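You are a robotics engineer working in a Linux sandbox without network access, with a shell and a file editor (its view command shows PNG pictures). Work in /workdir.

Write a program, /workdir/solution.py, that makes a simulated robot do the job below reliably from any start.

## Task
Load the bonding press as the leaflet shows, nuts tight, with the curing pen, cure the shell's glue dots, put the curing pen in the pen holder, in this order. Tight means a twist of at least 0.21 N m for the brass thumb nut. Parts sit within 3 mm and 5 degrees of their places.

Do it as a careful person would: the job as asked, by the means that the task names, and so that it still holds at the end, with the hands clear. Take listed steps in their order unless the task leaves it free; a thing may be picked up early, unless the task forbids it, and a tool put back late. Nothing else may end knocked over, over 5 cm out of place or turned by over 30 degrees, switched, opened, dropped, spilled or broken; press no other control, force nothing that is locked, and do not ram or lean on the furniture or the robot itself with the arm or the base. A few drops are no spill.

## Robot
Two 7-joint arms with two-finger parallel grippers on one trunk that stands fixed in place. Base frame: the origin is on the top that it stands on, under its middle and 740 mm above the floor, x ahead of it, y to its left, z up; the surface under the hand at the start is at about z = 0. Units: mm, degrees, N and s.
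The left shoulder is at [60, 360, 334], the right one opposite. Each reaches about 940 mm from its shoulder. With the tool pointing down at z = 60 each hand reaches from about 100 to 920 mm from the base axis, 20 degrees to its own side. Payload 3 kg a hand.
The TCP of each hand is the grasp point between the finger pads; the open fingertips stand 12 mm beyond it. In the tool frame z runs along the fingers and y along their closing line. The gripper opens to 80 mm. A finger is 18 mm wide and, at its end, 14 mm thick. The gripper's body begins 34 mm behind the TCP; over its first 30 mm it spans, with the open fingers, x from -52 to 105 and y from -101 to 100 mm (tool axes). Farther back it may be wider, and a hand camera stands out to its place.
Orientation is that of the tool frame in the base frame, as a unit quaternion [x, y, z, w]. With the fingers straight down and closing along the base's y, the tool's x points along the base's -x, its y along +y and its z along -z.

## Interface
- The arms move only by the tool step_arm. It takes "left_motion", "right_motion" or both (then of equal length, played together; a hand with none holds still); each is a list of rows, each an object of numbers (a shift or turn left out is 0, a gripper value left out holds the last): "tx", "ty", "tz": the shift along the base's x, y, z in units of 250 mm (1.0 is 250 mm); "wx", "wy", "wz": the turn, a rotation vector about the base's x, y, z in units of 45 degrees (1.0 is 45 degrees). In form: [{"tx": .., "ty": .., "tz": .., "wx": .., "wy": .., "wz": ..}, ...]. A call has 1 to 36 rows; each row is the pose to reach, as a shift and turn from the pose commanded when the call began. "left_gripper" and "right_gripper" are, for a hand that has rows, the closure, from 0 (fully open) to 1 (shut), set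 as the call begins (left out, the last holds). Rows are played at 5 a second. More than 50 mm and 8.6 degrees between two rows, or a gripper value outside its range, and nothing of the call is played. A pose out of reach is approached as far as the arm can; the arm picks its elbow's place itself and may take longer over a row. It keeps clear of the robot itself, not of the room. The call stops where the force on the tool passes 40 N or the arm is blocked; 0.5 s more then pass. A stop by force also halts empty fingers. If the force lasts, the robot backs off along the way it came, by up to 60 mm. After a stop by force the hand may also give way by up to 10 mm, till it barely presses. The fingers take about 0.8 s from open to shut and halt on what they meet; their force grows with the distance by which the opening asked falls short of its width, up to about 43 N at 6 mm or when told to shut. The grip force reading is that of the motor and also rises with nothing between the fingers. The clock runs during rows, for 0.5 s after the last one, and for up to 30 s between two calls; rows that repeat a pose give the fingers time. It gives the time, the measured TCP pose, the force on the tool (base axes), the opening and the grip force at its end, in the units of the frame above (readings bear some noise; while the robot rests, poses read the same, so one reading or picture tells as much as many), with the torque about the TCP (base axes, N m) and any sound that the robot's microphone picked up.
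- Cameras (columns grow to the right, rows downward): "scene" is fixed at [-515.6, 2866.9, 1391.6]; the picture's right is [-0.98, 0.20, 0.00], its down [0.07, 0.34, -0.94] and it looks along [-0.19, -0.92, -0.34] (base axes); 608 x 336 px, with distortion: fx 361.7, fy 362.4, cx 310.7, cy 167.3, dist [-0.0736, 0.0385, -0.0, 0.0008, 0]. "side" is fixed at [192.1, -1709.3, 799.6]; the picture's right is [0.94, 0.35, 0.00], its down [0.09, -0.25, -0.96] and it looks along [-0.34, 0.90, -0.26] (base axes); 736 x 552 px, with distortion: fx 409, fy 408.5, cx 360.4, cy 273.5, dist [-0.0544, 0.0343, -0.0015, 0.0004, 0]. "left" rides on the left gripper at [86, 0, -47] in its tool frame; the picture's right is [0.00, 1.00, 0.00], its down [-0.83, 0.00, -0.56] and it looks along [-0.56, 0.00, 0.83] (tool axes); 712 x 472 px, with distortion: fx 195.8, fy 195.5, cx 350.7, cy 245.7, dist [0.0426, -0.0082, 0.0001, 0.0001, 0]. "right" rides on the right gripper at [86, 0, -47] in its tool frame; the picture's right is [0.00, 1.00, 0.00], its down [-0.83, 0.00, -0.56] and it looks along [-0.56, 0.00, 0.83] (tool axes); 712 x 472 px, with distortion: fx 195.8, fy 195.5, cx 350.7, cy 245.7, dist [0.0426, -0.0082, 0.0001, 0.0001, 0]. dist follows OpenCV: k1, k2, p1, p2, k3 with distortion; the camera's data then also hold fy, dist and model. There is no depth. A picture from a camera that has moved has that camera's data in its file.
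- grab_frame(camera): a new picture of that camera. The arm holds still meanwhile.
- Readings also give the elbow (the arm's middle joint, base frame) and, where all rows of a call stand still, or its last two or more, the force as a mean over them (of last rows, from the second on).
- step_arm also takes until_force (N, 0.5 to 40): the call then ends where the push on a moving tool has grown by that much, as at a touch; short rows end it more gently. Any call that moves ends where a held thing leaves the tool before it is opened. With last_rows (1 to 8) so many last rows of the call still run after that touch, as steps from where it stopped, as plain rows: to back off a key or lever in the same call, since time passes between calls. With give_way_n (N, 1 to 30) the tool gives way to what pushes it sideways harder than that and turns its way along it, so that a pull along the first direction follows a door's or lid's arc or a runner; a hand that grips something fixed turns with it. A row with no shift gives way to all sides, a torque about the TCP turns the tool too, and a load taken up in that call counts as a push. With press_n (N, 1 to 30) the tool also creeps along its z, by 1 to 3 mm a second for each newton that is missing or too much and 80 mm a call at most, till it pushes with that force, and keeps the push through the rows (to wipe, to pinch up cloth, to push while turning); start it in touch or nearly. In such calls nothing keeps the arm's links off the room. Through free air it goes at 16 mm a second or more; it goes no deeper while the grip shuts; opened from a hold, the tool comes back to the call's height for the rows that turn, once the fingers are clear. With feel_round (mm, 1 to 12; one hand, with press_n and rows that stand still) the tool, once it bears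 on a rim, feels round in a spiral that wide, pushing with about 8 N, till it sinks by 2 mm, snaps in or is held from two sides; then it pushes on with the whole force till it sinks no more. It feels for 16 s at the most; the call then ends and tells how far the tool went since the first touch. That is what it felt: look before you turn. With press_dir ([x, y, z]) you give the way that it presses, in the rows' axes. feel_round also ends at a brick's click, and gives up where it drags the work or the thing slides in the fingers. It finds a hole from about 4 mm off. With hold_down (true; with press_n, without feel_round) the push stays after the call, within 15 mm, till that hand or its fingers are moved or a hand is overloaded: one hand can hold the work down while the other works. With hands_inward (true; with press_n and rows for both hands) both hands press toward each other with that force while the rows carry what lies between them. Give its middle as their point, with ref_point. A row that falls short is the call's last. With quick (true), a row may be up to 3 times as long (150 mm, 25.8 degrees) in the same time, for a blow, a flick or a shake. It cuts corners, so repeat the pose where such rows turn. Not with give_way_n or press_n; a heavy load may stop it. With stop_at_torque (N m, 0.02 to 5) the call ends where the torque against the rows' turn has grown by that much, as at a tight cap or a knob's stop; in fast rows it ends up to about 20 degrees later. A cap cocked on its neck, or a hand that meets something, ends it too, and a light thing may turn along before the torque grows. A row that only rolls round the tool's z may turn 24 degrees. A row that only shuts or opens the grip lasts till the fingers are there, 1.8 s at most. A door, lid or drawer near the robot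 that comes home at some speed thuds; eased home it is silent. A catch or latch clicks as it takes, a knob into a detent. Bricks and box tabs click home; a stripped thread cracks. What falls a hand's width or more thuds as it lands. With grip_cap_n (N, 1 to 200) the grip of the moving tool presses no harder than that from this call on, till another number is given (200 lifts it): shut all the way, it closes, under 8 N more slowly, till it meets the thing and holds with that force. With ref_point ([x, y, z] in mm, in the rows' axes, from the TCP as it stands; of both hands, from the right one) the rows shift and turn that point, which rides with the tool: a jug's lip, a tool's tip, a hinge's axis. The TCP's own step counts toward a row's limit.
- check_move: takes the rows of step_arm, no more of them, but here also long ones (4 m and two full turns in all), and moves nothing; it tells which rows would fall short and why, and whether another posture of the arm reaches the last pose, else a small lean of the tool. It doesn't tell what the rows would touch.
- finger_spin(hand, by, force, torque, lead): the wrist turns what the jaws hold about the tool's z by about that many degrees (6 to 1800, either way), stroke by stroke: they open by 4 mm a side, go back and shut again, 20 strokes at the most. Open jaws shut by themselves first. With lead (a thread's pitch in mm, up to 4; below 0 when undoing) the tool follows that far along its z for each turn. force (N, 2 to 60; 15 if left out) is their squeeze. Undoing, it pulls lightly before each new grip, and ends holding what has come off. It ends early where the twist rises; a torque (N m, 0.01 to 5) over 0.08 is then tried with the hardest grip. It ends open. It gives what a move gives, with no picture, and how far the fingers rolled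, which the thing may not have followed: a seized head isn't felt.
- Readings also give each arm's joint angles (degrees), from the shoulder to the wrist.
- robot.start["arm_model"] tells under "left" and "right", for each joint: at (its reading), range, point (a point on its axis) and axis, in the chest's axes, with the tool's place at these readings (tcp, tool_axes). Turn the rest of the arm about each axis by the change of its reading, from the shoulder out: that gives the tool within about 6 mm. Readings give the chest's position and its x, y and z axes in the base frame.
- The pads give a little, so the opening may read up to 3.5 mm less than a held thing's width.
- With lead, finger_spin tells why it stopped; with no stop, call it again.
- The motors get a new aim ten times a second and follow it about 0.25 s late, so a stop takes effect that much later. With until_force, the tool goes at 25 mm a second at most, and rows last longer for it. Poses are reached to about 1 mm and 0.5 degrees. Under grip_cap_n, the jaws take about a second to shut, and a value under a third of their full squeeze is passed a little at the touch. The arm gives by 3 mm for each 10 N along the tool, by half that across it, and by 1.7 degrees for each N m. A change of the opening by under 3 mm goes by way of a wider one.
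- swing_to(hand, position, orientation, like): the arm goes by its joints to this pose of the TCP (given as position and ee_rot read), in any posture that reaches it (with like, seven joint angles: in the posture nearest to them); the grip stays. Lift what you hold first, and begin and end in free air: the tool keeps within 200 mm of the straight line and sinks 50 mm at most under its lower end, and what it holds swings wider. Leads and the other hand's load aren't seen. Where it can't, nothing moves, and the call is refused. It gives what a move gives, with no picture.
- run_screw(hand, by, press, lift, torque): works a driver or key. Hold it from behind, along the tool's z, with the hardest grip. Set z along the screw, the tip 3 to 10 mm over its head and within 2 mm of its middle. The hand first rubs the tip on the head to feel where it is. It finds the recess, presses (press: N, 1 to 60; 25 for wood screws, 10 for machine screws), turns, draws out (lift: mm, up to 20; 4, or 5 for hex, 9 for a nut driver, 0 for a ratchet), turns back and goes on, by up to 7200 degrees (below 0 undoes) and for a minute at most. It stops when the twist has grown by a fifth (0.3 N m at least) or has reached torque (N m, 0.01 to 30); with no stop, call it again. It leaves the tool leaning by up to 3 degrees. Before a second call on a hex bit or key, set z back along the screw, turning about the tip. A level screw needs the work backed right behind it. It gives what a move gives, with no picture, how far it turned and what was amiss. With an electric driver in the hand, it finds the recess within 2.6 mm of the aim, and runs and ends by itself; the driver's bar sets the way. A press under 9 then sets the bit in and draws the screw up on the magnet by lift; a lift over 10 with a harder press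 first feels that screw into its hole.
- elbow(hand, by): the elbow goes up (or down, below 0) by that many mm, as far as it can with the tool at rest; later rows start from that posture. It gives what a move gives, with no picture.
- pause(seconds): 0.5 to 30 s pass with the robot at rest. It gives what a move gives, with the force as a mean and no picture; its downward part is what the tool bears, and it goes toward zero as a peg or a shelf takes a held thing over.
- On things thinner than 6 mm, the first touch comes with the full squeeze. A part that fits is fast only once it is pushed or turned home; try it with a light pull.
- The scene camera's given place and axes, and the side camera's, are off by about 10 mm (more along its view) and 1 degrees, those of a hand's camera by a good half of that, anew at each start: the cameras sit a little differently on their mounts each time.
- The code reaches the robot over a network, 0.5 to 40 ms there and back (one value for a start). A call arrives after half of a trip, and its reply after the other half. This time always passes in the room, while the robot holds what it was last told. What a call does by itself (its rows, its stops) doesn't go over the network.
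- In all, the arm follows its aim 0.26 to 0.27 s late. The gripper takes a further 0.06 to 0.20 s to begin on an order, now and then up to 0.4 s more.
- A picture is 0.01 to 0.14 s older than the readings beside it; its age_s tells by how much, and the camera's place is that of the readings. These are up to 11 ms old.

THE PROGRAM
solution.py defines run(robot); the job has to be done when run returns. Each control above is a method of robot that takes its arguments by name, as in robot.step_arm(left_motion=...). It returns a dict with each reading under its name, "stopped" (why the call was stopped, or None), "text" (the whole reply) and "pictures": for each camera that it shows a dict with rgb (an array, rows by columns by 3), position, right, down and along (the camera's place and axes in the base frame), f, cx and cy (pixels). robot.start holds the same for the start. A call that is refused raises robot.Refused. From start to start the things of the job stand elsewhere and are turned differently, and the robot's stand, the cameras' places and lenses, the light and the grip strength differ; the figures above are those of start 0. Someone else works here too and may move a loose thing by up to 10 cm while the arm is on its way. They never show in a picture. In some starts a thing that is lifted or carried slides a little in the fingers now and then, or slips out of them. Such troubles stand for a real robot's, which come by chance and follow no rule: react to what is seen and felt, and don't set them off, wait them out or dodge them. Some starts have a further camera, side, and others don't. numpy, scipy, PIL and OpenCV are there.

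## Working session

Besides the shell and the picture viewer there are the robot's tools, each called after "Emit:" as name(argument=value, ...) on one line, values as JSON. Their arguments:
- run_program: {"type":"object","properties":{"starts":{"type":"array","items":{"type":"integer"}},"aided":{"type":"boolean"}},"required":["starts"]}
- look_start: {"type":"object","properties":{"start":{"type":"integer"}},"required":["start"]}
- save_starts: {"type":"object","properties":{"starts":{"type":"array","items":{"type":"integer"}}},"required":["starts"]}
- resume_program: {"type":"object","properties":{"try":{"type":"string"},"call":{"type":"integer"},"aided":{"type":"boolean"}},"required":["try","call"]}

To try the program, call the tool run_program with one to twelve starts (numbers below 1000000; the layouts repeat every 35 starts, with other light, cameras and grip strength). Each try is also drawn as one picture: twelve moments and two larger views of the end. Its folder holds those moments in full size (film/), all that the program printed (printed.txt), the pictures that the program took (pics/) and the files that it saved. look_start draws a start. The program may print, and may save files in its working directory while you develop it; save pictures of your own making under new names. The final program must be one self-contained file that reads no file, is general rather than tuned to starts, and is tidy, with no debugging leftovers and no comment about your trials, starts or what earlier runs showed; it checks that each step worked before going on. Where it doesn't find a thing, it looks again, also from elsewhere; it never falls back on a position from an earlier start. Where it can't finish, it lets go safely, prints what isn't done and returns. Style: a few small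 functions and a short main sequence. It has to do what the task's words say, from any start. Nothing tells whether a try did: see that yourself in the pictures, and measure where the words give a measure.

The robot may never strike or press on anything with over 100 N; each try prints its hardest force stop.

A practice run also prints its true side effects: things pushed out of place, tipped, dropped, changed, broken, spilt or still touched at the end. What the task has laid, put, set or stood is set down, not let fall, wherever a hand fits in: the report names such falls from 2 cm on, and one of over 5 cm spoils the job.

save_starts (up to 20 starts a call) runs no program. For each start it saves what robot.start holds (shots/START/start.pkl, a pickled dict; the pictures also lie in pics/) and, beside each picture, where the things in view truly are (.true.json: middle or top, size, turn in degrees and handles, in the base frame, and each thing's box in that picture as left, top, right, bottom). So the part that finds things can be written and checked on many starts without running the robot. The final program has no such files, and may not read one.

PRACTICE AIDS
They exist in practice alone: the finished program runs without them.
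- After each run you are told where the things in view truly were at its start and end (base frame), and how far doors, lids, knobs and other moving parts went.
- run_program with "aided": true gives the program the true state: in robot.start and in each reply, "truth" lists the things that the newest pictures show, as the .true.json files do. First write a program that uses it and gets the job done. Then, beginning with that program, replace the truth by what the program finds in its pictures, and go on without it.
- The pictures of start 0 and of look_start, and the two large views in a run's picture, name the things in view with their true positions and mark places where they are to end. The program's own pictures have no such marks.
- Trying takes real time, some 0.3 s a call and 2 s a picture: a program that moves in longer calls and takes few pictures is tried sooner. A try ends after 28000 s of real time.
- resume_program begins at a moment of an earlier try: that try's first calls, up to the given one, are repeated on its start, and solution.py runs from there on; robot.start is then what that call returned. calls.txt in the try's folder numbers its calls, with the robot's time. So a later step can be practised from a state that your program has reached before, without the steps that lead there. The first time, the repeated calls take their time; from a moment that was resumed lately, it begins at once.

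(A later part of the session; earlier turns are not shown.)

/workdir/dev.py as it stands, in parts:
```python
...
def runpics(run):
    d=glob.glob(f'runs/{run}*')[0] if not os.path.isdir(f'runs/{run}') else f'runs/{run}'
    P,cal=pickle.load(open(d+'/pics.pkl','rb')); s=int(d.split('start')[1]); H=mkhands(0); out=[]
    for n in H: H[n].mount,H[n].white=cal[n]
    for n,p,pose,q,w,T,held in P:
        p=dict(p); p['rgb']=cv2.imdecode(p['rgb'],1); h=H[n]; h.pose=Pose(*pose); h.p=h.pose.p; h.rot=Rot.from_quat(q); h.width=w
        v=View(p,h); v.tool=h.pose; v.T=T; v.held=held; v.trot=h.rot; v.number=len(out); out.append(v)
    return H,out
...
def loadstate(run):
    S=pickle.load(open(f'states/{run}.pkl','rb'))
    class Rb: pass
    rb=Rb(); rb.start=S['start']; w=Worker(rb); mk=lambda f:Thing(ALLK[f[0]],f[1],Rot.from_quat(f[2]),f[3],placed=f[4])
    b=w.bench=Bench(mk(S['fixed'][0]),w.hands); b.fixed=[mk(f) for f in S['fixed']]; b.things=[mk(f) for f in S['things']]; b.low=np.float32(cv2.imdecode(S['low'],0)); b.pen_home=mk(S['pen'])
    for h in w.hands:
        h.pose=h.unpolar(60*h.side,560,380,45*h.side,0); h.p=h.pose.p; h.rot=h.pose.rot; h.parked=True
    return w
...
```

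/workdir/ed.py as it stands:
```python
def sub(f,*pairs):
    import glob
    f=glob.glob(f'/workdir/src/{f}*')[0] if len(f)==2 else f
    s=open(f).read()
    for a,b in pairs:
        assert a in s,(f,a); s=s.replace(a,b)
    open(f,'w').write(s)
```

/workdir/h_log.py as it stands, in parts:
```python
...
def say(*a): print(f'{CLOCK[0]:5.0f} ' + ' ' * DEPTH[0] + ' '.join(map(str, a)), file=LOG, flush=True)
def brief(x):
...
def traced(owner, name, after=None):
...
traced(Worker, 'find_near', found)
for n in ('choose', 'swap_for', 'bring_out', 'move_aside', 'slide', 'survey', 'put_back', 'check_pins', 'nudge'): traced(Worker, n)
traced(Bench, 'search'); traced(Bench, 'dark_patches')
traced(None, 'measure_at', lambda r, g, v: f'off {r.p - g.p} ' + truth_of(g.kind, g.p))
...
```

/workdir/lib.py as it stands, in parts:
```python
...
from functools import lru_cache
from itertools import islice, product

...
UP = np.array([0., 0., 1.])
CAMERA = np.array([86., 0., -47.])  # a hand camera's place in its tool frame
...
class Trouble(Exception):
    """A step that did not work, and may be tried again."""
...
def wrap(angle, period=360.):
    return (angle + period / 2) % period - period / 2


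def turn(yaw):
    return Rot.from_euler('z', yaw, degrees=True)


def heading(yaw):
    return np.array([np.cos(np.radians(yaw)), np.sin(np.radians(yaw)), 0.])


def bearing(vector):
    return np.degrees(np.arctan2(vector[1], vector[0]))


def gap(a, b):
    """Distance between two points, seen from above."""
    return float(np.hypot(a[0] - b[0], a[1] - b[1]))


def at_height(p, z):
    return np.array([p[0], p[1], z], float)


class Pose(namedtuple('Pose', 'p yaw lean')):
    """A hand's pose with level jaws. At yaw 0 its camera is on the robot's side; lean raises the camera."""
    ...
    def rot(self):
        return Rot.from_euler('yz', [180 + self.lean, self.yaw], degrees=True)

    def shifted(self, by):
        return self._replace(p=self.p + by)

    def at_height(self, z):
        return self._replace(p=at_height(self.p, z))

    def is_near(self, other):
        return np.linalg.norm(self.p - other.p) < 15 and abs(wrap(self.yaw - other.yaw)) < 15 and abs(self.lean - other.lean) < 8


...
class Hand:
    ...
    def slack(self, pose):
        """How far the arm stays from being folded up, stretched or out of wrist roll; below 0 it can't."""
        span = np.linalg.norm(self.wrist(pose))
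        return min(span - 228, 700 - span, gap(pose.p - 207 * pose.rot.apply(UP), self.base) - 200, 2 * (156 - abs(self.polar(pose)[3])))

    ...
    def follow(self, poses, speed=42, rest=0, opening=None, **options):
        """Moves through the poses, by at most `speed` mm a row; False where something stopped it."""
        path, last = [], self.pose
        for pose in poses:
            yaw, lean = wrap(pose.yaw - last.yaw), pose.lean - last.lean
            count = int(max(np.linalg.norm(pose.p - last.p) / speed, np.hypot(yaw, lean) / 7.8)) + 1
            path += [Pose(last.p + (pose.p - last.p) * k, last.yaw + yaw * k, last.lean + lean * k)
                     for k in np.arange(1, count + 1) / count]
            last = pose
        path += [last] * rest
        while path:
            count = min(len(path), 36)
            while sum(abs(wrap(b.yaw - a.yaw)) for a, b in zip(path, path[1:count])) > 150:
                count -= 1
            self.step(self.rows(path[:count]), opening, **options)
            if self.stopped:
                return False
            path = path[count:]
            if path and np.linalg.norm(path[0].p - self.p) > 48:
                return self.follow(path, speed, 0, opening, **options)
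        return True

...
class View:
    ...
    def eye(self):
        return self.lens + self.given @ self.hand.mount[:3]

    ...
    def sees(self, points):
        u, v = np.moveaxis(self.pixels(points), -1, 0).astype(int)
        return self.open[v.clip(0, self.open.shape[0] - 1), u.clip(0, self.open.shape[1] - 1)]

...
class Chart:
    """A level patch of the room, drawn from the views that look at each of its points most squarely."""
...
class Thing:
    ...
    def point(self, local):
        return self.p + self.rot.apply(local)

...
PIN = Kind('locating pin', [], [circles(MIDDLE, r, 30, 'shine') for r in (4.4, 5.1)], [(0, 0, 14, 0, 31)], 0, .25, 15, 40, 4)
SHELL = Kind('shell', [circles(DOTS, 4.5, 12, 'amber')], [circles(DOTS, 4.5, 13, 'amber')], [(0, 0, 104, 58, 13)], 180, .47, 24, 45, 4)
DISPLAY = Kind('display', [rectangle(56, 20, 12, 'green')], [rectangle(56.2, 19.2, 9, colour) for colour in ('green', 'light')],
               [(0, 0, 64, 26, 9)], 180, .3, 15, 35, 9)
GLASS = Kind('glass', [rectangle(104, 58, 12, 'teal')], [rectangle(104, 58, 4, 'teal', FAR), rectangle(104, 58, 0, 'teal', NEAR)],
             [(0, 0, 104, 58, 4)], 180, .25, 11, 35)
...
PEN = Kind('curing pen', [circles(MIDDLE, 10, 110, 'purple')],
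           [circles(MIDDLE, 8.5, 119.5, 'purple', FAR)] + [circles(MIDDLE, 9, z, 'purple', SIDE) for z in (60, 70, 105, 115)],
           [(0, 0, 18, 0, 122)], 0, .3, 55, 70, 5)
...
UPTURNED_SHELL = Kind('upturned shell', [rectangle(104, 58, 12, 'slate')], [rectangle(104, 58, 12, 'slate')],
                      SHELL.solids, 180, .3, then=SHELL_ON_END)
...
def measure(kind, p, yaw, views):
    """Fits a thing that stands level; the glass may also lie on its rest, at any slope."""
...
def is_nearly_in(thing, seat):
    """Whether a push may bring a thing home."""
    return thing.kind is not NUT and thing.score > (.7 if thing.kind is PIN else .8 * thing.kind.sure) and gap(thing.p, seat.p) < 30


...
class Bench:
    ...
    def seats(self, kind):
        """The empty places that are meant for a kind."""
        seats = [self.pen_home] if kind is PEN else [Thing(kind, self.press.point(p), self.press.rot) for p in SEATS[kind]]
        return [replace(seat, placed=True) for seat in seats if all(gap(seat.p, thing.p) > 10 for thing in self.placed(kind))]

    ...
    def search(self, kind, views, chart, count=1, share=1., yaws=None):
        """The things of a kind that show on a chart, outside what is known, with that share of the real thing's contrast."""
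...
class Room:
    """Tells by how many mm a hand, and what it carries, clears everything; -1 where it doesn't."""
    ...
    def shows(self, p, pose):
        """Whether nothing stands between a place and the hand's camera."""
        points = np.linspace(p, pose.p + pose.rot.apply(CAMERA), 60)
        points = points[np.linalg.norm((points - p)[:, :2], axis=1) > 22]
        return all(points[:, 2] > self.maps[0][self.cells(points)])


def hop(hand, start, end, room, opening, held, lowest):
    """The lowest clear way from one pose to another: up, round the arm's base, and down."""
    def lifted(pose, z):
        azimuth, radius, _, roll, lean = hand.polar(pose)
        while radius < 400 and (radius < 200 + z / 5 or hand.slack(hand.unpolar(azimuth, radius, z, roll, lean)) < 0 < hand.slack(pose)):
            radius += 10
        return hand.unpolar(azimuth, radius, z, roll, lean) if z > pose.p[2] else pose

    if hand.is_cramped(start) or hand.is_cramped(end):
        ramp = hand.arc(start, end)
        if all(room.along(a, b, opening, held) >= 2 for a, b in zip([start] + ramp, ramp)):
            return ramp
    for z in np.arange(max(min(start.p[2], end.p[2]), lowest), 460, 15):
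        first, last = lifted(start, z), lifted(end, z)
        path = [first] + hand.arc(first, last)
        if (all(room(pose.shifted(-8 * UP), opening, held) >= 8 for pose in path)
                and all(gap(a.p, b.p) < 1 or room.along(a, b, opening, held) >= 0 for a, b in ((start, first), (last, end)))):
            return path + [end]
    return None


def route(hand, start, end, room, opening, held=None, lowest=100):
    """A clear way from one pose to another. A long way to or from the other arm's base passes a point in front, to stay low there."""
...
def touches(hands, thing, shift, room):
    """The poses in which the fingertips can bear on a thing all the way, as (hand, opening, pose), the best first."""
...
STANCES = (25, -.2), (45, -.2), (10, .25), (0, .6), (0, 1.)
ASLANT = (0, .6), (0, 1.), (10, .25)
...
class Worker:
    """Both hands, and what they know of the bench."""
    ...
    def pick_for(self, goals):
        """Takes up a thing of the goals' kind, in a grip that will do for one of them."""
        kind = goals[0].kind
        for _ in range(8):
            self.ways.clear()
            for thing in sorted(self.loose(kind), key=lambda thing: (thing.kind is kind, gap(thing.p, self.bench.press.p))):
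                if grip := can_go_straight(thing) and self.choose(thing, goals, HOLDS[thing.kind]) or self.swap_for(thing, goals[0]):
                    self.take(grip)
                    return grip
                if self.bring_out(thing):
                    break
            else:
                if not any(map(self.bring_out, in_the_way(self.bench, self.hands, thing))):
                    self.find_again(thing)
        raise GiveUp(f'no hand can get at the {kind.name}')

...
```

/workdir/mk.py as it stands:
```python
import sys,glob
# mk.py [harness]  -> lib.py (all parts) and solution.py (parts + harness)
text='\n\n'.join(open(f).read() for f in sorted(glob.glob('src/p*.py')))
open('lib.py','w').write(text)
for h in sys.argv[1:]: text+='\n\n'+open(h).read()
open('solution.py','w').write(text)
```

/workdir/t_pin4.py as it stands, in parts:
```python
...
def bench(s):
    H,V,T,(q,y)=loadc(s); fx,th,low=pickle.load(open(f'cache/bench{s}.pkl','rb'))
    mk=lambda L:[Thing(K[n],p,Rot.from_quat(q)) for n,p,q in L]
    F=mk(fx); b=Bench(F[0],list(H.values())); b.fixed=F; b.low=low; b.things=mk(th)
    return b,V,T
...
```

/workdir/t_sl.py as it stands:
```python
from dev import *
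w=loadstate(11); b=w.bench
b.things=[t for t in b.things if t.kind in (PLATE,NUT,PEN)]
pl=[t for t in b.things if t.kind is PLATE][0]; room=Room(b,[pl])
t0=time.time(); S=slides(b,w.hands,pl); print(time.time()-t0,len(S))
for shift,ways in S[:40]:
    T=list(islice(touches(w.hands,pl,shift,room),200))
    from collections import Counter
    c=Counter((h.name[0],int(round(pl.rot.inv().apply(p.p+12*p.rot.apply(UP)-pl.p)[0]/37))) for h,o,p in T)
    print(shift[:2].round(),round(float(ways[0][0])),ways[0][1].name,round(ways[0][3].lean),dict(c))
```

```bash
cd /workdir && python - <<'E'
from ed import sub
sub('p1',("""    def is_near(self""","""    def toward(self, other, share):
        return Pose(self.p + share * (other.p - self.p), self.yaw + share * wrap(other.yaw - self.yaw),
                    self.lean + share * (other.lean - self.lean))

    def is_near(self"""),
("""            yaw, lean = wrap(pose.yaw - last.yaw), pose.lean - last.lean
            count = int(max(np.linalg.norm(pose.p - last.p) / speed, np.hypot(yaw, lean) / 7.8)) + 1
            path += [Pose(last.p + (pose.p - last.p) * k, last.yaw + yaw * k, last.lean + lean * k)
                     for k in np.arange(1, count + 1) / count]
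""","""            angle = np.hypot(wrap(pose.yaw - last.yaw), pose.lean - last.lean)
            count = int(max(np.linalg.norm(pose.p - last.p) / speed, angle / 7.8)) + 1
            path += [last.toward(pose, k / count) for k in range(1, count + 1)]
"""))
sub('p4',("""        if (all(room(pose.shifted(-8 * UP), opening, held) >= 8 for pose in path)
""","""        between = [a.toward(b, .5) for a, b in zip(path, path[1:])]
        if (all(room(pose.shifted(-8 * UP), opening, held) >= 8 for pose in path + between)
"""))
E
python mk.py h_log.py; python -u - <<'E'
from dev import *
import importlib.util
H,V=runpics('053_start115'); w=loadstate(10); b=w.bench
b.things=[t for t in b.things if t.kind not in (PIN,SHELL)]+b.seats(PIN)+[Thing(UPTURNED_SHELL,np.array([209.7,218,0]),turn(71.8))]
h=w.hands[1]; room=Room(b); p=np.array([209.7,218,0])
for (lean,slope),extra in product(ASLANT,(0,25,-25,55,-55)):
    pose=Pose(p,bearing(p-h.base)-40+extra,lean); pose=pose.shifted(110*(UP-slope*heading(pose.yaw))-pose.rot.apply(CAMERA))
    if h.slack(pose)>0 and room(pose,80)>=8 and room.shows(p,pose):
        path=route(h,h.pose,pose,room,80)
        if path: print(lean,extra,pose.p.round(),round(pose.yaw),min(room(a.toward(c,k/8),80) for a,c in zip(path,path[1:]) for k in range(8)),[ (q.p.round().tolist(),round(q.yaw)) for q in path[-5:]])
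for swing in -40,:
  for (lean,slope),extra in product(STANCES,(0,25,-25,55,-55)):
    pose=Pose(p,bearing(p-h.base)+swing+extra,lean); pose=pose.shifted(150*(UP-slope*heading(pose.yaw))-pose.rot.apply(CAMERA))
    if h.slack(pose)>0 and room(pose,80)>=8 and room.shows(p,pose):
        path=route(h,h.pose,pose,room,80)
        if path: print(lean,extra,pose.p.round(),round(pose.yaw),min(room(a.toward(c,k/8),80) for a,c in zip(path,path[1:]) for k in range(8)),[ (q.p.round().tolist(),round(q.yaw)) for q in path[-5:]]); break
E
```

```text
0 25 [220. 235.  63.] 60 12 [([280.0, 128.0, 135.0], 51), ([262.0, 162.0, 128.0], 54), ([242.0, 198.0, 122.0], 57), ([220.0, 235.0, 115.0], 60), ([220.0, 235.0, 63.0], 60)]
0 55 [210. 238.  63.] 90 12 [([273.0, 130.0, 123.0], 81), ([254.0, 164.0, 115.0], 84), ([233.0, 200.0, 108.0], 87), ([210.0, 238.0, 100.0], 90), ([210.0, 238.0, 63.0], 90)]
0 -55 [229. 211.  63.] -20 12 [([287.0, 104.0, 125.0], -29), ([270.0, 138.0, 117.0], -26), ([251.0, 174.0, 108.0], -23), ([229.0, 211.0, 100.0], -20), ([229.0, 211.0, 63.0], -20)]
0 -25 [186. 214.  63.] 10 12 [([253.0, 113.0, 135.0], 1), ([233.0, 145.0, 128.0], 4), ([211.0, 178.0, 122.0], 7), ([186.0, 214.0, 115.0], 10), ([186.0, 214.0, 63.0], 10)]
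0 55 [210. 194.  63.] 90 12 [([272.0, 92.0, 148.0], 81), ([254.0, 124.0, 142.0], 84), ([233.0, 158.0, 136.0], 87), ([210.0, 194.0, 130.0], 90), ([210.0, 194.0, 63.0], 90)]
0 -55 [187. 226.  63.] -20 12 [([255.0, 121.0, 135.0], -29), ([235.0, 154.0, 128.0], -26), ([213.0, 189.0, 122.0], -23), ([187.0, 226.0, 115.0], -20), ([187.0, 226.0, 63.0], -20)]
10 0 [250. 246.  49.] 35 12 [([270.0, 38.0, 150.0], 28), ([265.0, 93.0, 143.0], 30), ([258.0, 161.0, 137.0], 33), ([250.0, 246.0, 130.0], 35), ([250.0, 246.0, 49.0], 35)]
10 25 [234. 261.  49.] 60 12 [([289.0, 153.0, 133.0], 52), ([273.0, 188.0, 127.0], 55), ([255.0, 223.0, 121.0], 58), ([234.0, 261.0, 115.0], 60), ([234.0, 261.0, 49.0], 60)]
25 0 [281. 269.  71.] 35 12 [([297.0, 61.0, 149.0], 28), ([293.0, 116.0, 143.0], 31), ([288.0, 184.0, 136.0], 33), ([281.0, 269.0, 130.0], 35), ([281.0, 269.0, 71.0], 35)]
```

```bash
cd /workdir && python - <<'E'
from ed import sub
sub('p4',("""        between = [a.toward(b, .5) for a, b in zip(path, path[1:])]
        if (all(room(pose.shifted(-8 * UP), opening, held) >= 8 for pose in path + between)
""","""        between = (a.toward(b, along / gap(a.p, b.p)) for a, b in zip(path, path[1:]) for along in np.arange(20, gap(a.p, b.p), 20))
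        if (all(room(pose.shifted(-8 * UP), opening, held) >= 8 for pose in chain(path, between))
"""))
sub('p1',("from itertools import islice, product","from itertools import chain, islice, product"))
E
python mk.py h_log.py; python -u t_sl.py | head -12; python -u - <<'E'
from dev import *
H,V=runpics('053_start114'); w=loadstate(9); b=w.bench
b.things=[t for t in b.things if t.kind not in (PIN,SHELL,DISPLAY,GLASS)]+b.seats(PIN)+b.seats(SHELL)+b.seats(DISPLAY)
seat=b.seats(GLASS)[0]
for s in 52,62,72:
    vs=V[s:s+3]; print([round(v.eye[2]) for v in vs])
    r=b.search(GLASS,vs,Chart(seat.p,(30,30),2),yaws=[seat.yaw]); print([(t.p,t.yaw,t.tilt,t.score,is_nearly_in(t,seat)) for t in r])
t=r[0]; shift=at_height(seat.p-t.p,0); T=list(islice(touches(w.hands,replace(t,placed=True),shift+heading(bearing(shift)),Room(b)),5))
print([(h.name,o,p.p,round(p.yaw),p.lean) for h,o,p in T])
E
```

```text
21.36710023880005 38
[  34. -126.] 11 right 40 {('r', -2): 69, ('r', -1): 19, ('r', -3): 22}
[  65. -113.] 13 right 40 {('r', -2): 69, ('r', -1): 19, ('r', -3): 22}
[ 92. -92.] 14 right 40 {('r', -2): 69, ('r', -1): 17, ('r', -3): 22}
[  80. -139.] 12 right 40 {('r', -2): 69, ('r', -1): 18, ('r', -3): 22}
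[50. 87.] 12 right 40 {('r', 1): 7, ('r', 2): 5, ('l', 2): 64, ('l', 3): 19, ('l', 1): 55, ('l', 0): 20, ('r', 0): 1}
[ 26. -97.] 12 right 40 {('r', -2): 69, ('r', -1): 19, ('r', -3): 22}
[ 50. -87.] 14 right 40 {('r', -2): 69, ('r', -1): 18, ('r', -3): 22}
[ 71. -71.] 15 right 40 {('r', -2): 69, ('r', -1): 17, ('r', -3): 22}
[  0. 100.] 15 left 40 {('r', 1): 7, ('l', 1): 54, ('r', 2): 2, ('l', 2): 46, ('r', 0): 1, ('l', 0): 28, ('l', 3): 16}
[26. 97.] 16 left 40 {('r', 1): 7, ('l', 1): 54, ('r', 2): 2, ('l', 2): 56, ('l', 0): 26, ('l', 3): 11, ('r', 0): 1}
[-26.  97.] 17 left 40 {('r', 1): 8, ('l', 1): 53, ('r', 2): 2, ('l', 2): 36, ('r', 0): 1, ('l', 0): 23, ('l', 3): 24}
[236, 238, 237]
[(array([290.8 ,  38.58,  82.5 ]), np.float64(89.73219241325656), np.float64(5.1710509624063885), np.float32(0.31373283), True)]
[237, 237, 238]
[(array([291.05,  64.33,  82.25]), np.float64(89.76044454176008), np.float64(5.400740548228239), np.float32(0.30397713), True)]
[238, 237, 238]
[(array([291.05,  64.95,  82.75]), np.float64(89.74893124097497), np.float64(5.788786988488951), np.float32(0.31048766), True)]
[('right', 30, array([283.44,  54.66,  98.09]), 180, 0), ('right', 30, array([283.44,  54.66,  98.09]), 0, 0), ('right', 30, array([276.66,  54.69,  99.47]), 180, -10), ('right', 30, array([290.22,  54.63,  99.47]), 180, 10), ('right', 30, array([290.22,  54.63,  99.47]), 0, -10)]Traceback (most recent call last):
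  File "/workdir/t_sl.py", line 10, in <module>
    print(shift[:2].round(),round(float(ways[0][0])),ways[0][1].name,round(ways[0][3].lean),dict(c))
    ~~~~~^^^^^^^^^^^^^^^^^^^^^^^^^^^^^^^^^^^^^^^^^^^^^^^^^^^^^^^^^^^^^^^^^^^^^^^^^^^^^^^^^^^^^^^^^^^
BrokenPipeError: [Errno 32] Broken pipe
```

```bash
cd /workdir && python - <<'E'
from ed import sub
sub('p5',("""                thing = max([thing, *self.bench.search(kind, views, Chart(seat.p, (30, 30), 2), yaws=[seat.yaw])], key=merit)
""","""                thing = max([thing] + [measure(kind, seat.point([0, y, 0]), seat.yaw, views) for y in (-14, 14)], key=merit)
"""))
E
python mk.py h_log.py; python -u - <<'E'
from dev import *
H,V=runpics('053_start114'); w=loadstate(9); b=w.bench
seat=b.seats(GLASS)[0]
for s in 52,62,72,82:
    vs=V[s:s+3]; t0=time.time()
    r=[measure(GLASS,seat.point([0,y,0]),seat.yaw,vs) for y in (-14,14)]; print([(t.p,round(t.yaw),round(t.tilt),round(float(t.score),2),bool(is_nearly_in(t,seat))) for t in r],round(time.time()-t0,1))
# no glass on the press: what would it see?
for run in '053_start105','053_start115':
    H,V=runpics(run); s=int(run.split('start')[1]); b=loadstate(s%35).bench; seat=b.seats(GLASS)[0]
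    vs=[v for v in V if v.sees(seat.p) and gap(v.eye,seat.p)<90 and 200<v.eye[2]<280 and not v.held and not any(t['name']=='cover glass' and t['centre'][2]>50 for t in v.T) and any(t['name']=='grey cover shell' and t['centre'][2]>50 for t in v.T)]
    print(run,[v.number for v in vs])
    for v in vs[:4]:
        r=[measure(GLASS,seat.point([0,y,0]),seat.yaw,[v]) for y in (-14,14)]; print([(t.p,round(t.tilt),round(float(t.score),2)) for t in r])
E
```

```text
[(array([290.8 ,  50.2 ,  82.88]), 90, 7, 0.49, True), (array([257.3 ,  50.7 ,  75.75]), 92, 14, 0.12, False)] 1.5
[(array([290.93,  49.95,  82.88]), 90, 7, 0.48, True), (array([257.8 ,  50.45,  83.38]), 89, 5, 0.1, False)] 1.5
[(array([290.93,  50.33,  83.12]), 90, 8, 0.49, True), (array([258.18,  50.45,  74.5 ]), 92, 17, 0.12, False)] 1.6
[(array([290.93,  50.2 ,  83.  ]), 90, 8, 0.49, True), (array([257.18,  49.95,  77.75]), 92, 7, 0.11, False)] 1.3
053_start105 [39, 54, 55, 56, 57, 59]
[(array([286.67,  49.22,  88.  ]), 11, 0.01), (array([258.92,  52.21,  88.88]), 7, 0.01)]
[(array([292.17,  52.35,  76.  ]), 2, 0.03), (array([259.79,  55.71,  71.88]), 7, 0.02)]
[(array([295.92,  47.85,  88.  ]), 5, 0.02), (array([262.17,  50.71,  84.88]), 6, 0.03)]
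[(array([291.04,  48.1 ,  86.12]), 4, 0.02), (array([257.42,  46.71,  71.25]), 7, 0.04)]
053_start115 [79]
[(array([287.34,  54.75,  77.62]), 11, 0.01), (array([257.34,  49.25,  88.12]), 0, 0.02)]
```

```bash
cd /workdir && python - <<'E'
from ed import sub
sub('p5',("""            self.ways.clear()
""","""            self.ways.clear()
            if kind is not PEN and len(self.bench.seats(kind)) < len(goals):
                raise Trouble(f'the {kind.name} turned up in its place')
"""))
sub('h_log.py',("'swap_for', ",""),("traced(Bench, 'search');","""_swap = Worker.swap_for
def swap_for(w, t, h):
    r = _swap(w, t, h)
    if r: say('SWAP', brief(r))
    return r
Worker.swap_for = swap_for
traced(Bench, 'search');"""))
E
python mk.py h_log.py; python -c "import solution" ; rm -f log.txt
```

```text
(no output)
```

Emit:
run_program(starts=[114,116,120,121,122,123,124,125,126,127], aided=true)

```text
start 114: the program ran to its end; ended at 1194 s after 629 calls; force stops 1, the hardest at 40 N; side effects: none; picture: runs/054_start114/film.png
truly, at the start (base frame, mm): locating pin middle [434.0, 431.0, 16.0], turned 84.0 degrees; locating pin middle [452.0, 219.0, 16.0], turned -155.0 degrees; locating pin middle [566.0, 393.0, 16.0], turned 125.0 degrees; grey cover shell middle [408.0, -127.0, 7.0], turned 4.0 degrees; green display middle [356.0, 309.0, 5.0], turned 80.0 degrees; cover glass middle [434.0, 307.0, 14.0], turned -92.0 degrees; black pressure plate middle [175.0, -180.0, 23.0], turned 74.0 degrees; brass thumb nut middle [395.0, -216.0, 7.0], turned -23.0 degrees; curing pen middle [390.0, -320.0, 67.0], turned -90.0 degrees; pen holder top [390.0, -320.0, 6.0], turned -90.0 degrees; leaflet middle [628.0, 59.0, 133.0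], turned -96.0 degrees
truly, at the end (base frame, mm): locating pin middle [239.0, 14.0, 70.0], turned -66.0 degrees; locating pin middle [312.0, 86.0, 70.0], turned -165.0 degrees; locating pin middle [312.0, 14.0, 70.0], turned -96.0 degrees; locating pin middle [239.0, 86.0, 70.0], turned 45.0 degrees; grey cover shell middle [275.0, 50.0, 70.0], turned 90.0 degrees; green display middle [275.0, 51.0, 72.0], turned 90.0 degrees; cover glass middle [275.0, 50.0, 79.0], turned -90.0 degrees; black pressure plate middle [275.0, 50.0, 104.0], turned 90.0 degrees; brass thumb nut middle [275.0, -28.0, 106.0], turned 58.0 degrees; curing pen middle [390.0, -320.0, 67.0], turned -90.0 degrees; pen holder top [390.0, -320.0, 6.0], turned -90.0 degrees; green valve middle [385.0, -1020.0, 24.0], turned -90.0 degrees; throttle plate middle [290.0, -1020.0, 6.0], turned -90.0 degrees; blue valve middle [385.0, -1075.0, 24.0], turned -90.0 degrees; throttle plate middle [290.0, -1075.0, 6.0], turned -90.0 degrees

start 116: the program ran to its end; ended at 1549 s after 835 calls; force stops 0; side effects: none; picture: runs/054_start116/film.png
truly, at the start (base frame, mm): locating pin middle [351.0, 243.0, 16.0], turned -45.0 degrees; locating pin middle [164.0, 218.0, 16.0], turned -2.0 degrees; locating pin middle [356.0, 107.0, 16.0], turned 109.0 degrees; grey cover shell middle [392.0, -188.0, 7.0], turned 154.0 degrees; green display middle [342.0, 344.0, 5.0], turned -108.0 degrees; cover glass middle [436.0, 228.0, 12.0], turned -72.0 degrees; black pressure plate middle [183.0, -370.0, 23.0], turned -75.0 degrees; brass thumb nut middle [260.0, -231.0, 7.0], turned 136.0 degrees; brass thumb nut middle [158.0, -161.0, 7.0], turned -55.0 degrees;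 curing pen middle [340.0, -370.0, 67.0], turned -90.0 degrees; pen holder top [340.0, -370.0, 6.0], turned -90.0 degrees; leaflet middle [603.0, -1.0, 133.0], turned -90.0 degrees
truly, at the end (base frame, mm): locating pin middle [188.0, -36.0, 70.0], turned 156.0 degrees; locating pin middle [262.0, 36.0, 70.0], turned 9.0 degrees; locating pin middle [188.0, 36.0, 70.0], turned 116.0 degrees; locating pin middle [262.0, -35.0, 70.0], turned 75.0 degrees; grey cover shell middle [224.0, 0.0, 70.0], turned 90.0 degrees; green display middle [225.0, 0.0, 72.0], turned -90.0 degrees; cover glass middle [225.0, 0.0, 79.0], turned -90.0 degrees; black pressure plate middle [225.0, 0.0, 103.0], turned 89.0 degrees; brass thumb nut middle [225.0, 78.0, 106.0], turned 147.0 degrees; brass thumb nut middle [225.0, -78.0, 106.0], turned -49.0 degrees; curing pen middle [341.0, -369.0, 67.0], turned -91.0 degrees; pen holder top [340.0, -370.0, 6.0], turned -90.0 degrees; green valve middle [335.0, -1070.0, 24.0], turned -90.0 degrees; throttle plate middle [240.0, -1070.0, 6.0], turned -90.0 degrees
Trying again: the glass slipped out of the fingers
Trying again: the glass slipped out of the fingers

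start 120: the program ran to its end; ended at 1204 s after 637 calls; force stops 0; side effects: none; picture: runs/054_start120/film.png
truly, at the start (base frame, mm): locating pin middle [408.0, 350.0, 16.0], turned -73.0 degrees; locating pin middle [393.0, 116.0, 16.0], turned 10.0 degrees; locating pin middle [461.0, 62.0, 16.0], turned 35.0 degrees; grey cover shell middle [428.0, -12.0, 7.0], turned -1.0 degrees; green display middle [182.0, 228.0, 5.0], turned -41.0 degrees; cover glass middle [422.0, 203.0, 11.0], turned -91.0 degrees; black pressure plate middle [307.0, -260.0, 23.0], turned 146.0 degrees; brass thumb nut middle [454.0, -286.0, 7.0], turned 36.0 degrees; brass thumb nut middle [486.0, -207.0, 7.0], turned -95.0 degrees; curing pen middle [390.0, -420.0, 67.0], turned -90.0 degrees; pen holder top [390.0, -420.0, 6.0], turned -90.0 degrees; leaflet middle [634.0, -41.0, 133.0], turned -92.0 degrees
truly, at the end (base frame, mm): locating pin middle [238.0, -86.0, 70.0], turned 157.0 degrees; locating pin middle [312.0, -14.0, 70.0], turned -89.0 degrees; locating pin middle [312.0, -86.0, 70.0], turned -35.0 degrees; locating pin middle [238.0, -14.0, 70.0], turned -80.0 degrees; grey cover shell middle [275.0, -51.0, 70.0], turned 90.0 degrees; green display middle [275.0, -50.0, 72.0], turned -89.0 degrees; cover glass middle [276.0, -51.0, 79.0], turned -90.0 degrees; black pressure plate middle [274.0, -49.0, 104.0], turned 90.0 degrees; brass thumb nut middle [275.0, 28.0, 106.0], turned -151.0 degrees; brass thumb nut middle [275.0, -128.0, 106.0], turned 51.0 degrees; curing pen middle [390.0, -418.0, 67.0], turned -91.0 degrees; pen holder top [390.0, -420.0, 6.0], turned -90.0 degrees

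start 121: the program ran to its end; ended at 1521 s after 795 calls; force stops 0; side effects: none; picture: runs/054_start121/film.png
truly, at the start (base frame, mm): locating pin middle [283.0, 291.0, 16.0], turned -31.0 degrees; locating pin middle [495.0, -227.0, 16.0], turned -79.0 degrees; grey cover shell middle [140.0, -87.0, 7.0], turned 6.0 degrees; green display middle [113.0, 178.0, 5.0], turned -119.0 degrees; cover glass middle [480.0, 118.0, 14.0], turned -102.0 degrees; black pressure plate middle [379.0, -317.0, 23.0], turned 98.0 degrees; brass thumb nut middle [312.0, -607.0, 7.0], turned 48.0 degrees; brass thumb nut middle [466.0, -110.0, 7.0], turned 162.0 degrees; curing pen middle [390.0, -520.0, 67.0], turned -90.0 degrees; pen holder top [390.0, -520.0, 6.0], turned -90.0 degrees; leaflet middle [657.0, -186.0, 133.0], turned -92.0 degrees
truly, at the end (base frame, mm): locating pin middle [239.0, -114.0, 70.0], turned -102.0 degrees; locating pin middle [312.0, -186.0, 70.0], turned 15.0 degrees; locating pin middle [238.0, -186.0, 70.0], turned -180.0 degrees; locating pin middle [312.0, -114.0, 70.0], turned -135.0 degrees; grey cover shell middle [275.0, -150.0, 70.0], turned -90.0 degrees; green display middle [275.0, -150.0, 72.0], turned -90.0 degrees; cover glass middle [275.0, -150.0, 79.0], turned -90.0 degrees; black pressure plate middle [275.0, -149.0, 104.0], turned 90.0 degrees; brass thumb nut middle [275.0, -228.0, 107.0], turned -53.0 degrees; brass thumb nut middle [275.0, -72.0, 106.0], turned 32.0 degrees; curing pen middle [389.0, -519.0, 67.0], turned -127.0 degrees; pen holder top [390.0, -520.0, 6.0], turned -90.0 degrees
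Trying again: the display slipped out of the fingers
Trying again: the curing pen slipped out of the fingers

start 122: the program ran to its end; ended at 1500 s after 851 calls; force stops 0; side effects: none; picture: runs/054_start122/film.png
truly, at the start (base frame, mm): locating pin middle [541.0, 299.0, 16.0], turned 152.0 degrees; locating pin middle [385.0, -60.0, 16.0], turned -152.0 degrees; grey cover shell middle [354.0, 315.0, 7.0], turned -31.0 degrees; green display middle [178.0, 106.0, 5.0], turned -39.0 degrees; cover glass middle [356.0, 133.0, 2.0], turned -82.0 degrees; black pressure plate middle [410.0, -246.0, 23.0], turned -71.0 degrees; brass thumb nut middle [462.0, 5.0, 7.0], turned -62.0 degrees; brass thumb nut middle [474.0, -387.0, 7.0], turned 90.0 degrees; curing pen middle [390.0, -420.0, 67.0], turned -90.0 degrees; pen holder top [390.0, -420.0, 6.0], turned -90.0 degrees; leaflet middle [642.0, -35.0, 133.0], turned -96.0 degrees
truly, at the end (base frame, mm): locating pin middle [312.0, -14.0, 70.0], turned 108.0 degrees; locating pin middle [312.0, -86.0, 70.0], turned 151.0 degrees; grey cover shell middle [274.0, -50.0, 70.0], turned -90.0 degrees; green display middle [275.0, -50.0, 72.0], turned -90.0 degrees; cover glass middle [276.0, -50.0, 79.0], turned -90.0 degrees; black pressure plate middle [275.0, -49.0, 104.0], turned -90.0 degrees; brass thumb nut middle [275.0, -128.0, 105.0], turned 63.0 degrees; brass thumb nut middle [275.0, 28.0, 107.0], turned 158.0 degrees; curing pen middle [389.0, -421.0, 67.0], turned -91.0 degrees; pen holder top [390.0, -420.0, 6.0], turned -90.0 degrees
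Trying again: the locating pin is not where it was
Trying again: the display slipped out of the fingers
Trying again: the thumb nut slipped out of the fingers
Trying again: the thumb nut is not where it was

start 123: the program ran to its end; ended at 1654 s after 826 calls; force stops 1, the hardest at 40 N; side effects: none; picture: runs/054_start123/film.png
truly, at the start (base frame, mm): locating pin middle [525.0, 379.0, 16.0], turned -33.0 degrees; locating pin middle [374.0, -29.0, 16.0], turned 33.0 degrees; locating pin middle [442.0, 27.0, 16.0], turned 12.0 degrees; grey cover shell middle [376.0, 227.0, 7.0], turned -60.0 degrees; green display middle [219.0, 186.0, 5.0], turned 31.0 degrees; cover glass middle [461.0, 265.0, 12.0], turned -72.0 degrees; black pressure plate middle [317.0, -220.0, 23.0], turned -158.0 degrees; brass thumb nut middle [372.0, -79.0, 7.0], turned -151.0 degrees; curing pen middle [390.0, -320.0, 67.0], turned -90.0 degrees; pen holder top [390.0, -320.0, 6.0], turned -90.0 degrees; leaflet middle [624.0, 73.0, 133.0], turned -92.0 degrees
truly, at the end (base frame, mm): locating pin middle [239.0, 14.0, 70.0], turned -173.0 degrees; locating pin middle [239.0, 85.0, 70.0], turned -107.0 degrees; locating pin middle [312.0, 14.0, 70.0], turned 13.0 degrees; locating pin middle [312.0, 86.0, 70.0], turned -118.0 degrees; grey cover shell middle [275.0, 50.0, 70.0], turned -90.0 degrees; green display middle [276.0, 49.0, 72.0], turned 89.0 degrees; cover glass middle [275.0, 50.0, 79.0], turned -90.0 degrees; black pressure plate middle [275.0, 50.0, 103.0], turned -90.0 degrees; brass thumb nut middle [275.0, -28.0, 106.0], turned -66.0 degrees; curing pen middle [390.0, -320.0, 67.0], turned -91.0 degrees; pen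 holder top [390.0, -320.0, 6.0], turned -90.0 degrees; green valve middle [385.0, -1020.0, 24.0], turned -90.0 degrees; throttle plate middle [290.0, -1020.0, 6.0], turned -90.0 degrees; blue valve middle [385.0, -1075.0, 24.0], turned -90.0 degrees; throttle plate middle [290.0, -1075.0, 6.0], turned -90.0 degrees
Trying again: the fingers did not get hold of the display

start 124: the program ran to its end; ended at 3114 s after 2011 calls; force stops 1, the hardest at 40 N; side effects: none; picture: runs/054_start124/film.png
truly, at the start (base frame, mm): locating pin middle [552.0, 130.0, 16.0], turned 111.0 degrees; grey cover shell middle [348.0, -130.0, 7.0], turned 102.0 degrees; cover glass middle [386.0, 183.0, 16.0], turned -112.0 degrees; black pressure plate middle [252.0, -413.0, 23.0], turned -92.0 degrees; brass thumb nut middle [406.0, -323.0, 7.0], turned 173.0 degrees; curing pen middle [340.0, -470.0, 67.0], turned -90.0 degrees; pen holder top [340.0, -470.0, 6.0], turned -90.0 degrees; leaflet middle [559.0, -137.0, 133.0], turned -91.0 degrees
truly, at the end (base frame, mm): grey cover shell middle [224.0, -99.0, 71.0], turned 90.0 degrees; green display middle [93.0, 273.0, 5.0], turned 0.0 degrees; black pressure plate middle [252.0, -413.0, 23.0], turned -92.0 degrees; curing pen middle [340.0, -470.0, 67.0], turned -90.0 degrees; pen holder top [340.0, -470.0, 6.0], turned -90.0 degrees
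Trying again: the fingers did not get hold of the locating pin
Trying again: the fingers did not get hold of the display
Stopped, since no hand can get at the display. Not done: loading the display, loading the glass, loading the pressure plate, tightening the nuts, curing the glue dots and putting the pen back

start 125: the program ran to its end; ended at 1363 s after 702 calls; force stops 1, the hardest at 40 N; side effects: none; picture: runs/054_start125/film.png
truly, at the start (base frame, mm): locating pin middle [326.0, 126.0, 16.0], turned -39.0 degrees; locating pin middle [221.0, 145.0, 16.0], turned 81.0 degrees; locating pin middle [330.0, 167.0, 16.0], turned -18.0 degrees; grey cover shell middle [508.0, 311.0, 7.0], turned 10.0 degrees; green display middle [357.0, 408.0, 5.0], turned 151.0 degrees; cover glass middle [429.0, 294.0, 16.0], turned -84.0 degrees; black pressure plate middle [206.0, -206.0, 23.0], turned -164.0 degrees; brass thumb nut middle [243.0, -307.0, 7.0], turned 25.0 degrees; brass thumb nut middle [385.0, -140.0, 7.0], turned 121.0 degrees; curing pen middle [340.0, -370.0, 67.0], turned -90.0 degrees; pen holder top [340.0, -370.0, 6.0], turned -90.0 degrees; leaflet middle [575.0, -31.0, 133.0], turned -96.0 degrees
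truly, at the end (base frame, mm): locating pin middle [262.0, -36.0, 70.0], turned -65.0 degrees; locating pin middle [262.0, 36.0, 70.0], turned -177.0 degrees; locating pin middle [188.0, 36.0, 70.0], turned -109.0 degrees; locating pin middle [189.0, -36.0, 70.0], turned -8.0 degrees; grey cover shell middle [225.0, 0.0, 70.0], turned -90.0 degrees; green display middle [224.0, 0.0, 72.0], turned 90.0 degrees; cover glass middle [226.0, 0.0, 79.0], turned -89.0 degrees; black pressure plate middle [225.0, -1.0, 103.0], turned 90.0 degrees; brass thumb nut middle [225.0, -78.0, 106.0], turned 116.0 degrees; brass thumb nut middle [225.0, 78.0, 106.0], turned 146.0 degrees; curing pen middle [341.0, -371.0, 67.0], turned -89.0 degrees; pen holder top [340.0, -370.0, 6.0], turned -90.0 degrees; green valve middle [335.0, -1070.0, 24.0], turned -90.0 degrees; throttle plate middle [240.0, -1070.0, 6.0], turned -90.0 degrees
Trying again: the glass is not where it was

start 126: the program ran to its end; ended at 1531 s after 829 calls; force stops 1, the hardest at 40 N; side effects: none; picture: runs/054_start126/film.png
truly, at the start (base frame, mm): locating pin middle [397.0, 101.0, 16.0], turned -2.0 degrees; locating pin middle [513.0, 445.0, 16.0], turned -56.0 degrees; locating pin middle [383.0, 148.0, 16.0], turned -5.0 degrees; grey cover shell middle [328.0, 18.0, 7.0], turned 98.0 degrees; green display middle [169.0, 241.0, 5.0], turned -23.0 degrees; cover glass middle [325.0, 421.0, 2.0], turned -100.0 degrees; black pressure plate middle [414.0, -39.0, 23.0], turned 92.0 degrees; brass thumb nut middle [233.0, -252.0, 7.0], turned 76.0 degrees; brass thumb nut middle [84.0, -168.0, 7.0], turned -86.0 degrees; curing pen middle [340.0, -270.0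, 67.0], turned -90.0 degrees; pen holder top [340.0, -270.0, 6.0], turned -90.0 degrees; leaflet middle [564.0, 120.0, 133.0], turned -90.0 degrees
truly, at the end (base frame, mm): grey cover shell middle [225.0, 100.0, 70.0], turned 90.0 degrees; green display middle [224.0, 100.0, 72.0], turned -90.0 degrees; cover glass middle [226.0, 101.0, 79.0], turned -90.0 degrees; black pressure plate middle [226.0, 99.0, 103.0], turned 90.0 degrees; brass thumb nut middle [225.0, 178.0, 106.0], turned 174.0 degrees; brass thumb nut middle [225.0, 22.0, 106.0], turned -147.0 degrees; curing pen middle [341.0, -270.0, 67.0], turned -90.0 degrees; pen holder top [340.0, -270.0, 6.0], turned -90.0 degrees; green valve middle [335.0, -970.0, 24.0], turned -90.0 degrees; throttle plate middle [240.0, -970.0, 6.0], turned -90.0 degrees; blue valve middle [335.0, -1025.0, 24.0], turned -90.0 degrees; throttle plate middle [240.0, -1025.0, 6.0], turned -90.0 degrees; yellow valve middle [335.0, -1080.0, 24.0], turned -90.0 degrees; black clamp bar middle [415.0, -1065.0, 5.0], turned -90.0 degrees
Trying again: the display is not where it was
Trying again: the pressure plate slipped out of the fingers

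start 127: the program ran to its end; ended at 1461 s after 838 calls; force stops 2, the hardest at 40 N; side effects: none; picture: runs/054_start127/film.png
truly, at the start (base frame, mm): locating pin middle [580.0, 169.0, 16.0], turned -27.0 degrees; locating pin middle [371.0, -296.0, 16.0], turned 122.0 degrees; grey cover shell middle [419.0, -13.0, 7.0], turned 157.0 degrees; green display middle [88.0, -54.0, 5.0], turned 126.0 degrees; cover glass middle [420.0, 166.0, 11.0], turned -86.0 degrees; black pressure plate middle [211.0, -358.0, 23.0], turned 134.0 degrees; brass thumb nut middle [370.0, -349.0, 7.0], turned 102.0 degrees; brass thumb nut middle [494.0, -364.0, 7.0], turned 98.0 degrees; curing pen middle [390.0, -520.0, 67.0], turned -90.0 degrees; pen holder top [390.0, -520.0, 6.0], turned -90.0 degrees; leaflet middle [650.0, -189.0, 133.0], turned -92.0 degrees
truly, at the end (base frame, mm): locating pin middle [312.0, -114.0, 70.0], turned -54.0 degrees; locating pin middle [238.0, -186.0, 70.0], turned -147.0 degrees; locating pin middle [238.0, -114.0, 70.0], turned 102.0 degrees; locating pin middle [312.0, -185.0, 70.0], turned -84.0 degrees; grey cover shell middle [274.0, -150.0, 70.0], turned 90.0 degrees; green display middle [274.0, -150.0, 72.0], turned -91.0 degrees; cover glass middle [275.0, -150.0, 79.0], turned -90.0 degrees; black pressure plate middle [276.0, -151.0, 103.0], turned 90.0 degrees; brass thumb nut middle [275.0, -72.0, 106.0], turned 61.0 degrees; brass thumb nut middle [275.0, -228.0, 106.0], turned 109.0 degrees; curing pen middle [389.0, -520.0, 67.0], turned -90.0 degrees; pen holder top [390.0, -520.0, 6.0], turned -90.0 degrees
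Trying again: the pressure plate slipped out of the fingers
Trying again: the thumb nut slipped out of the fingers
```

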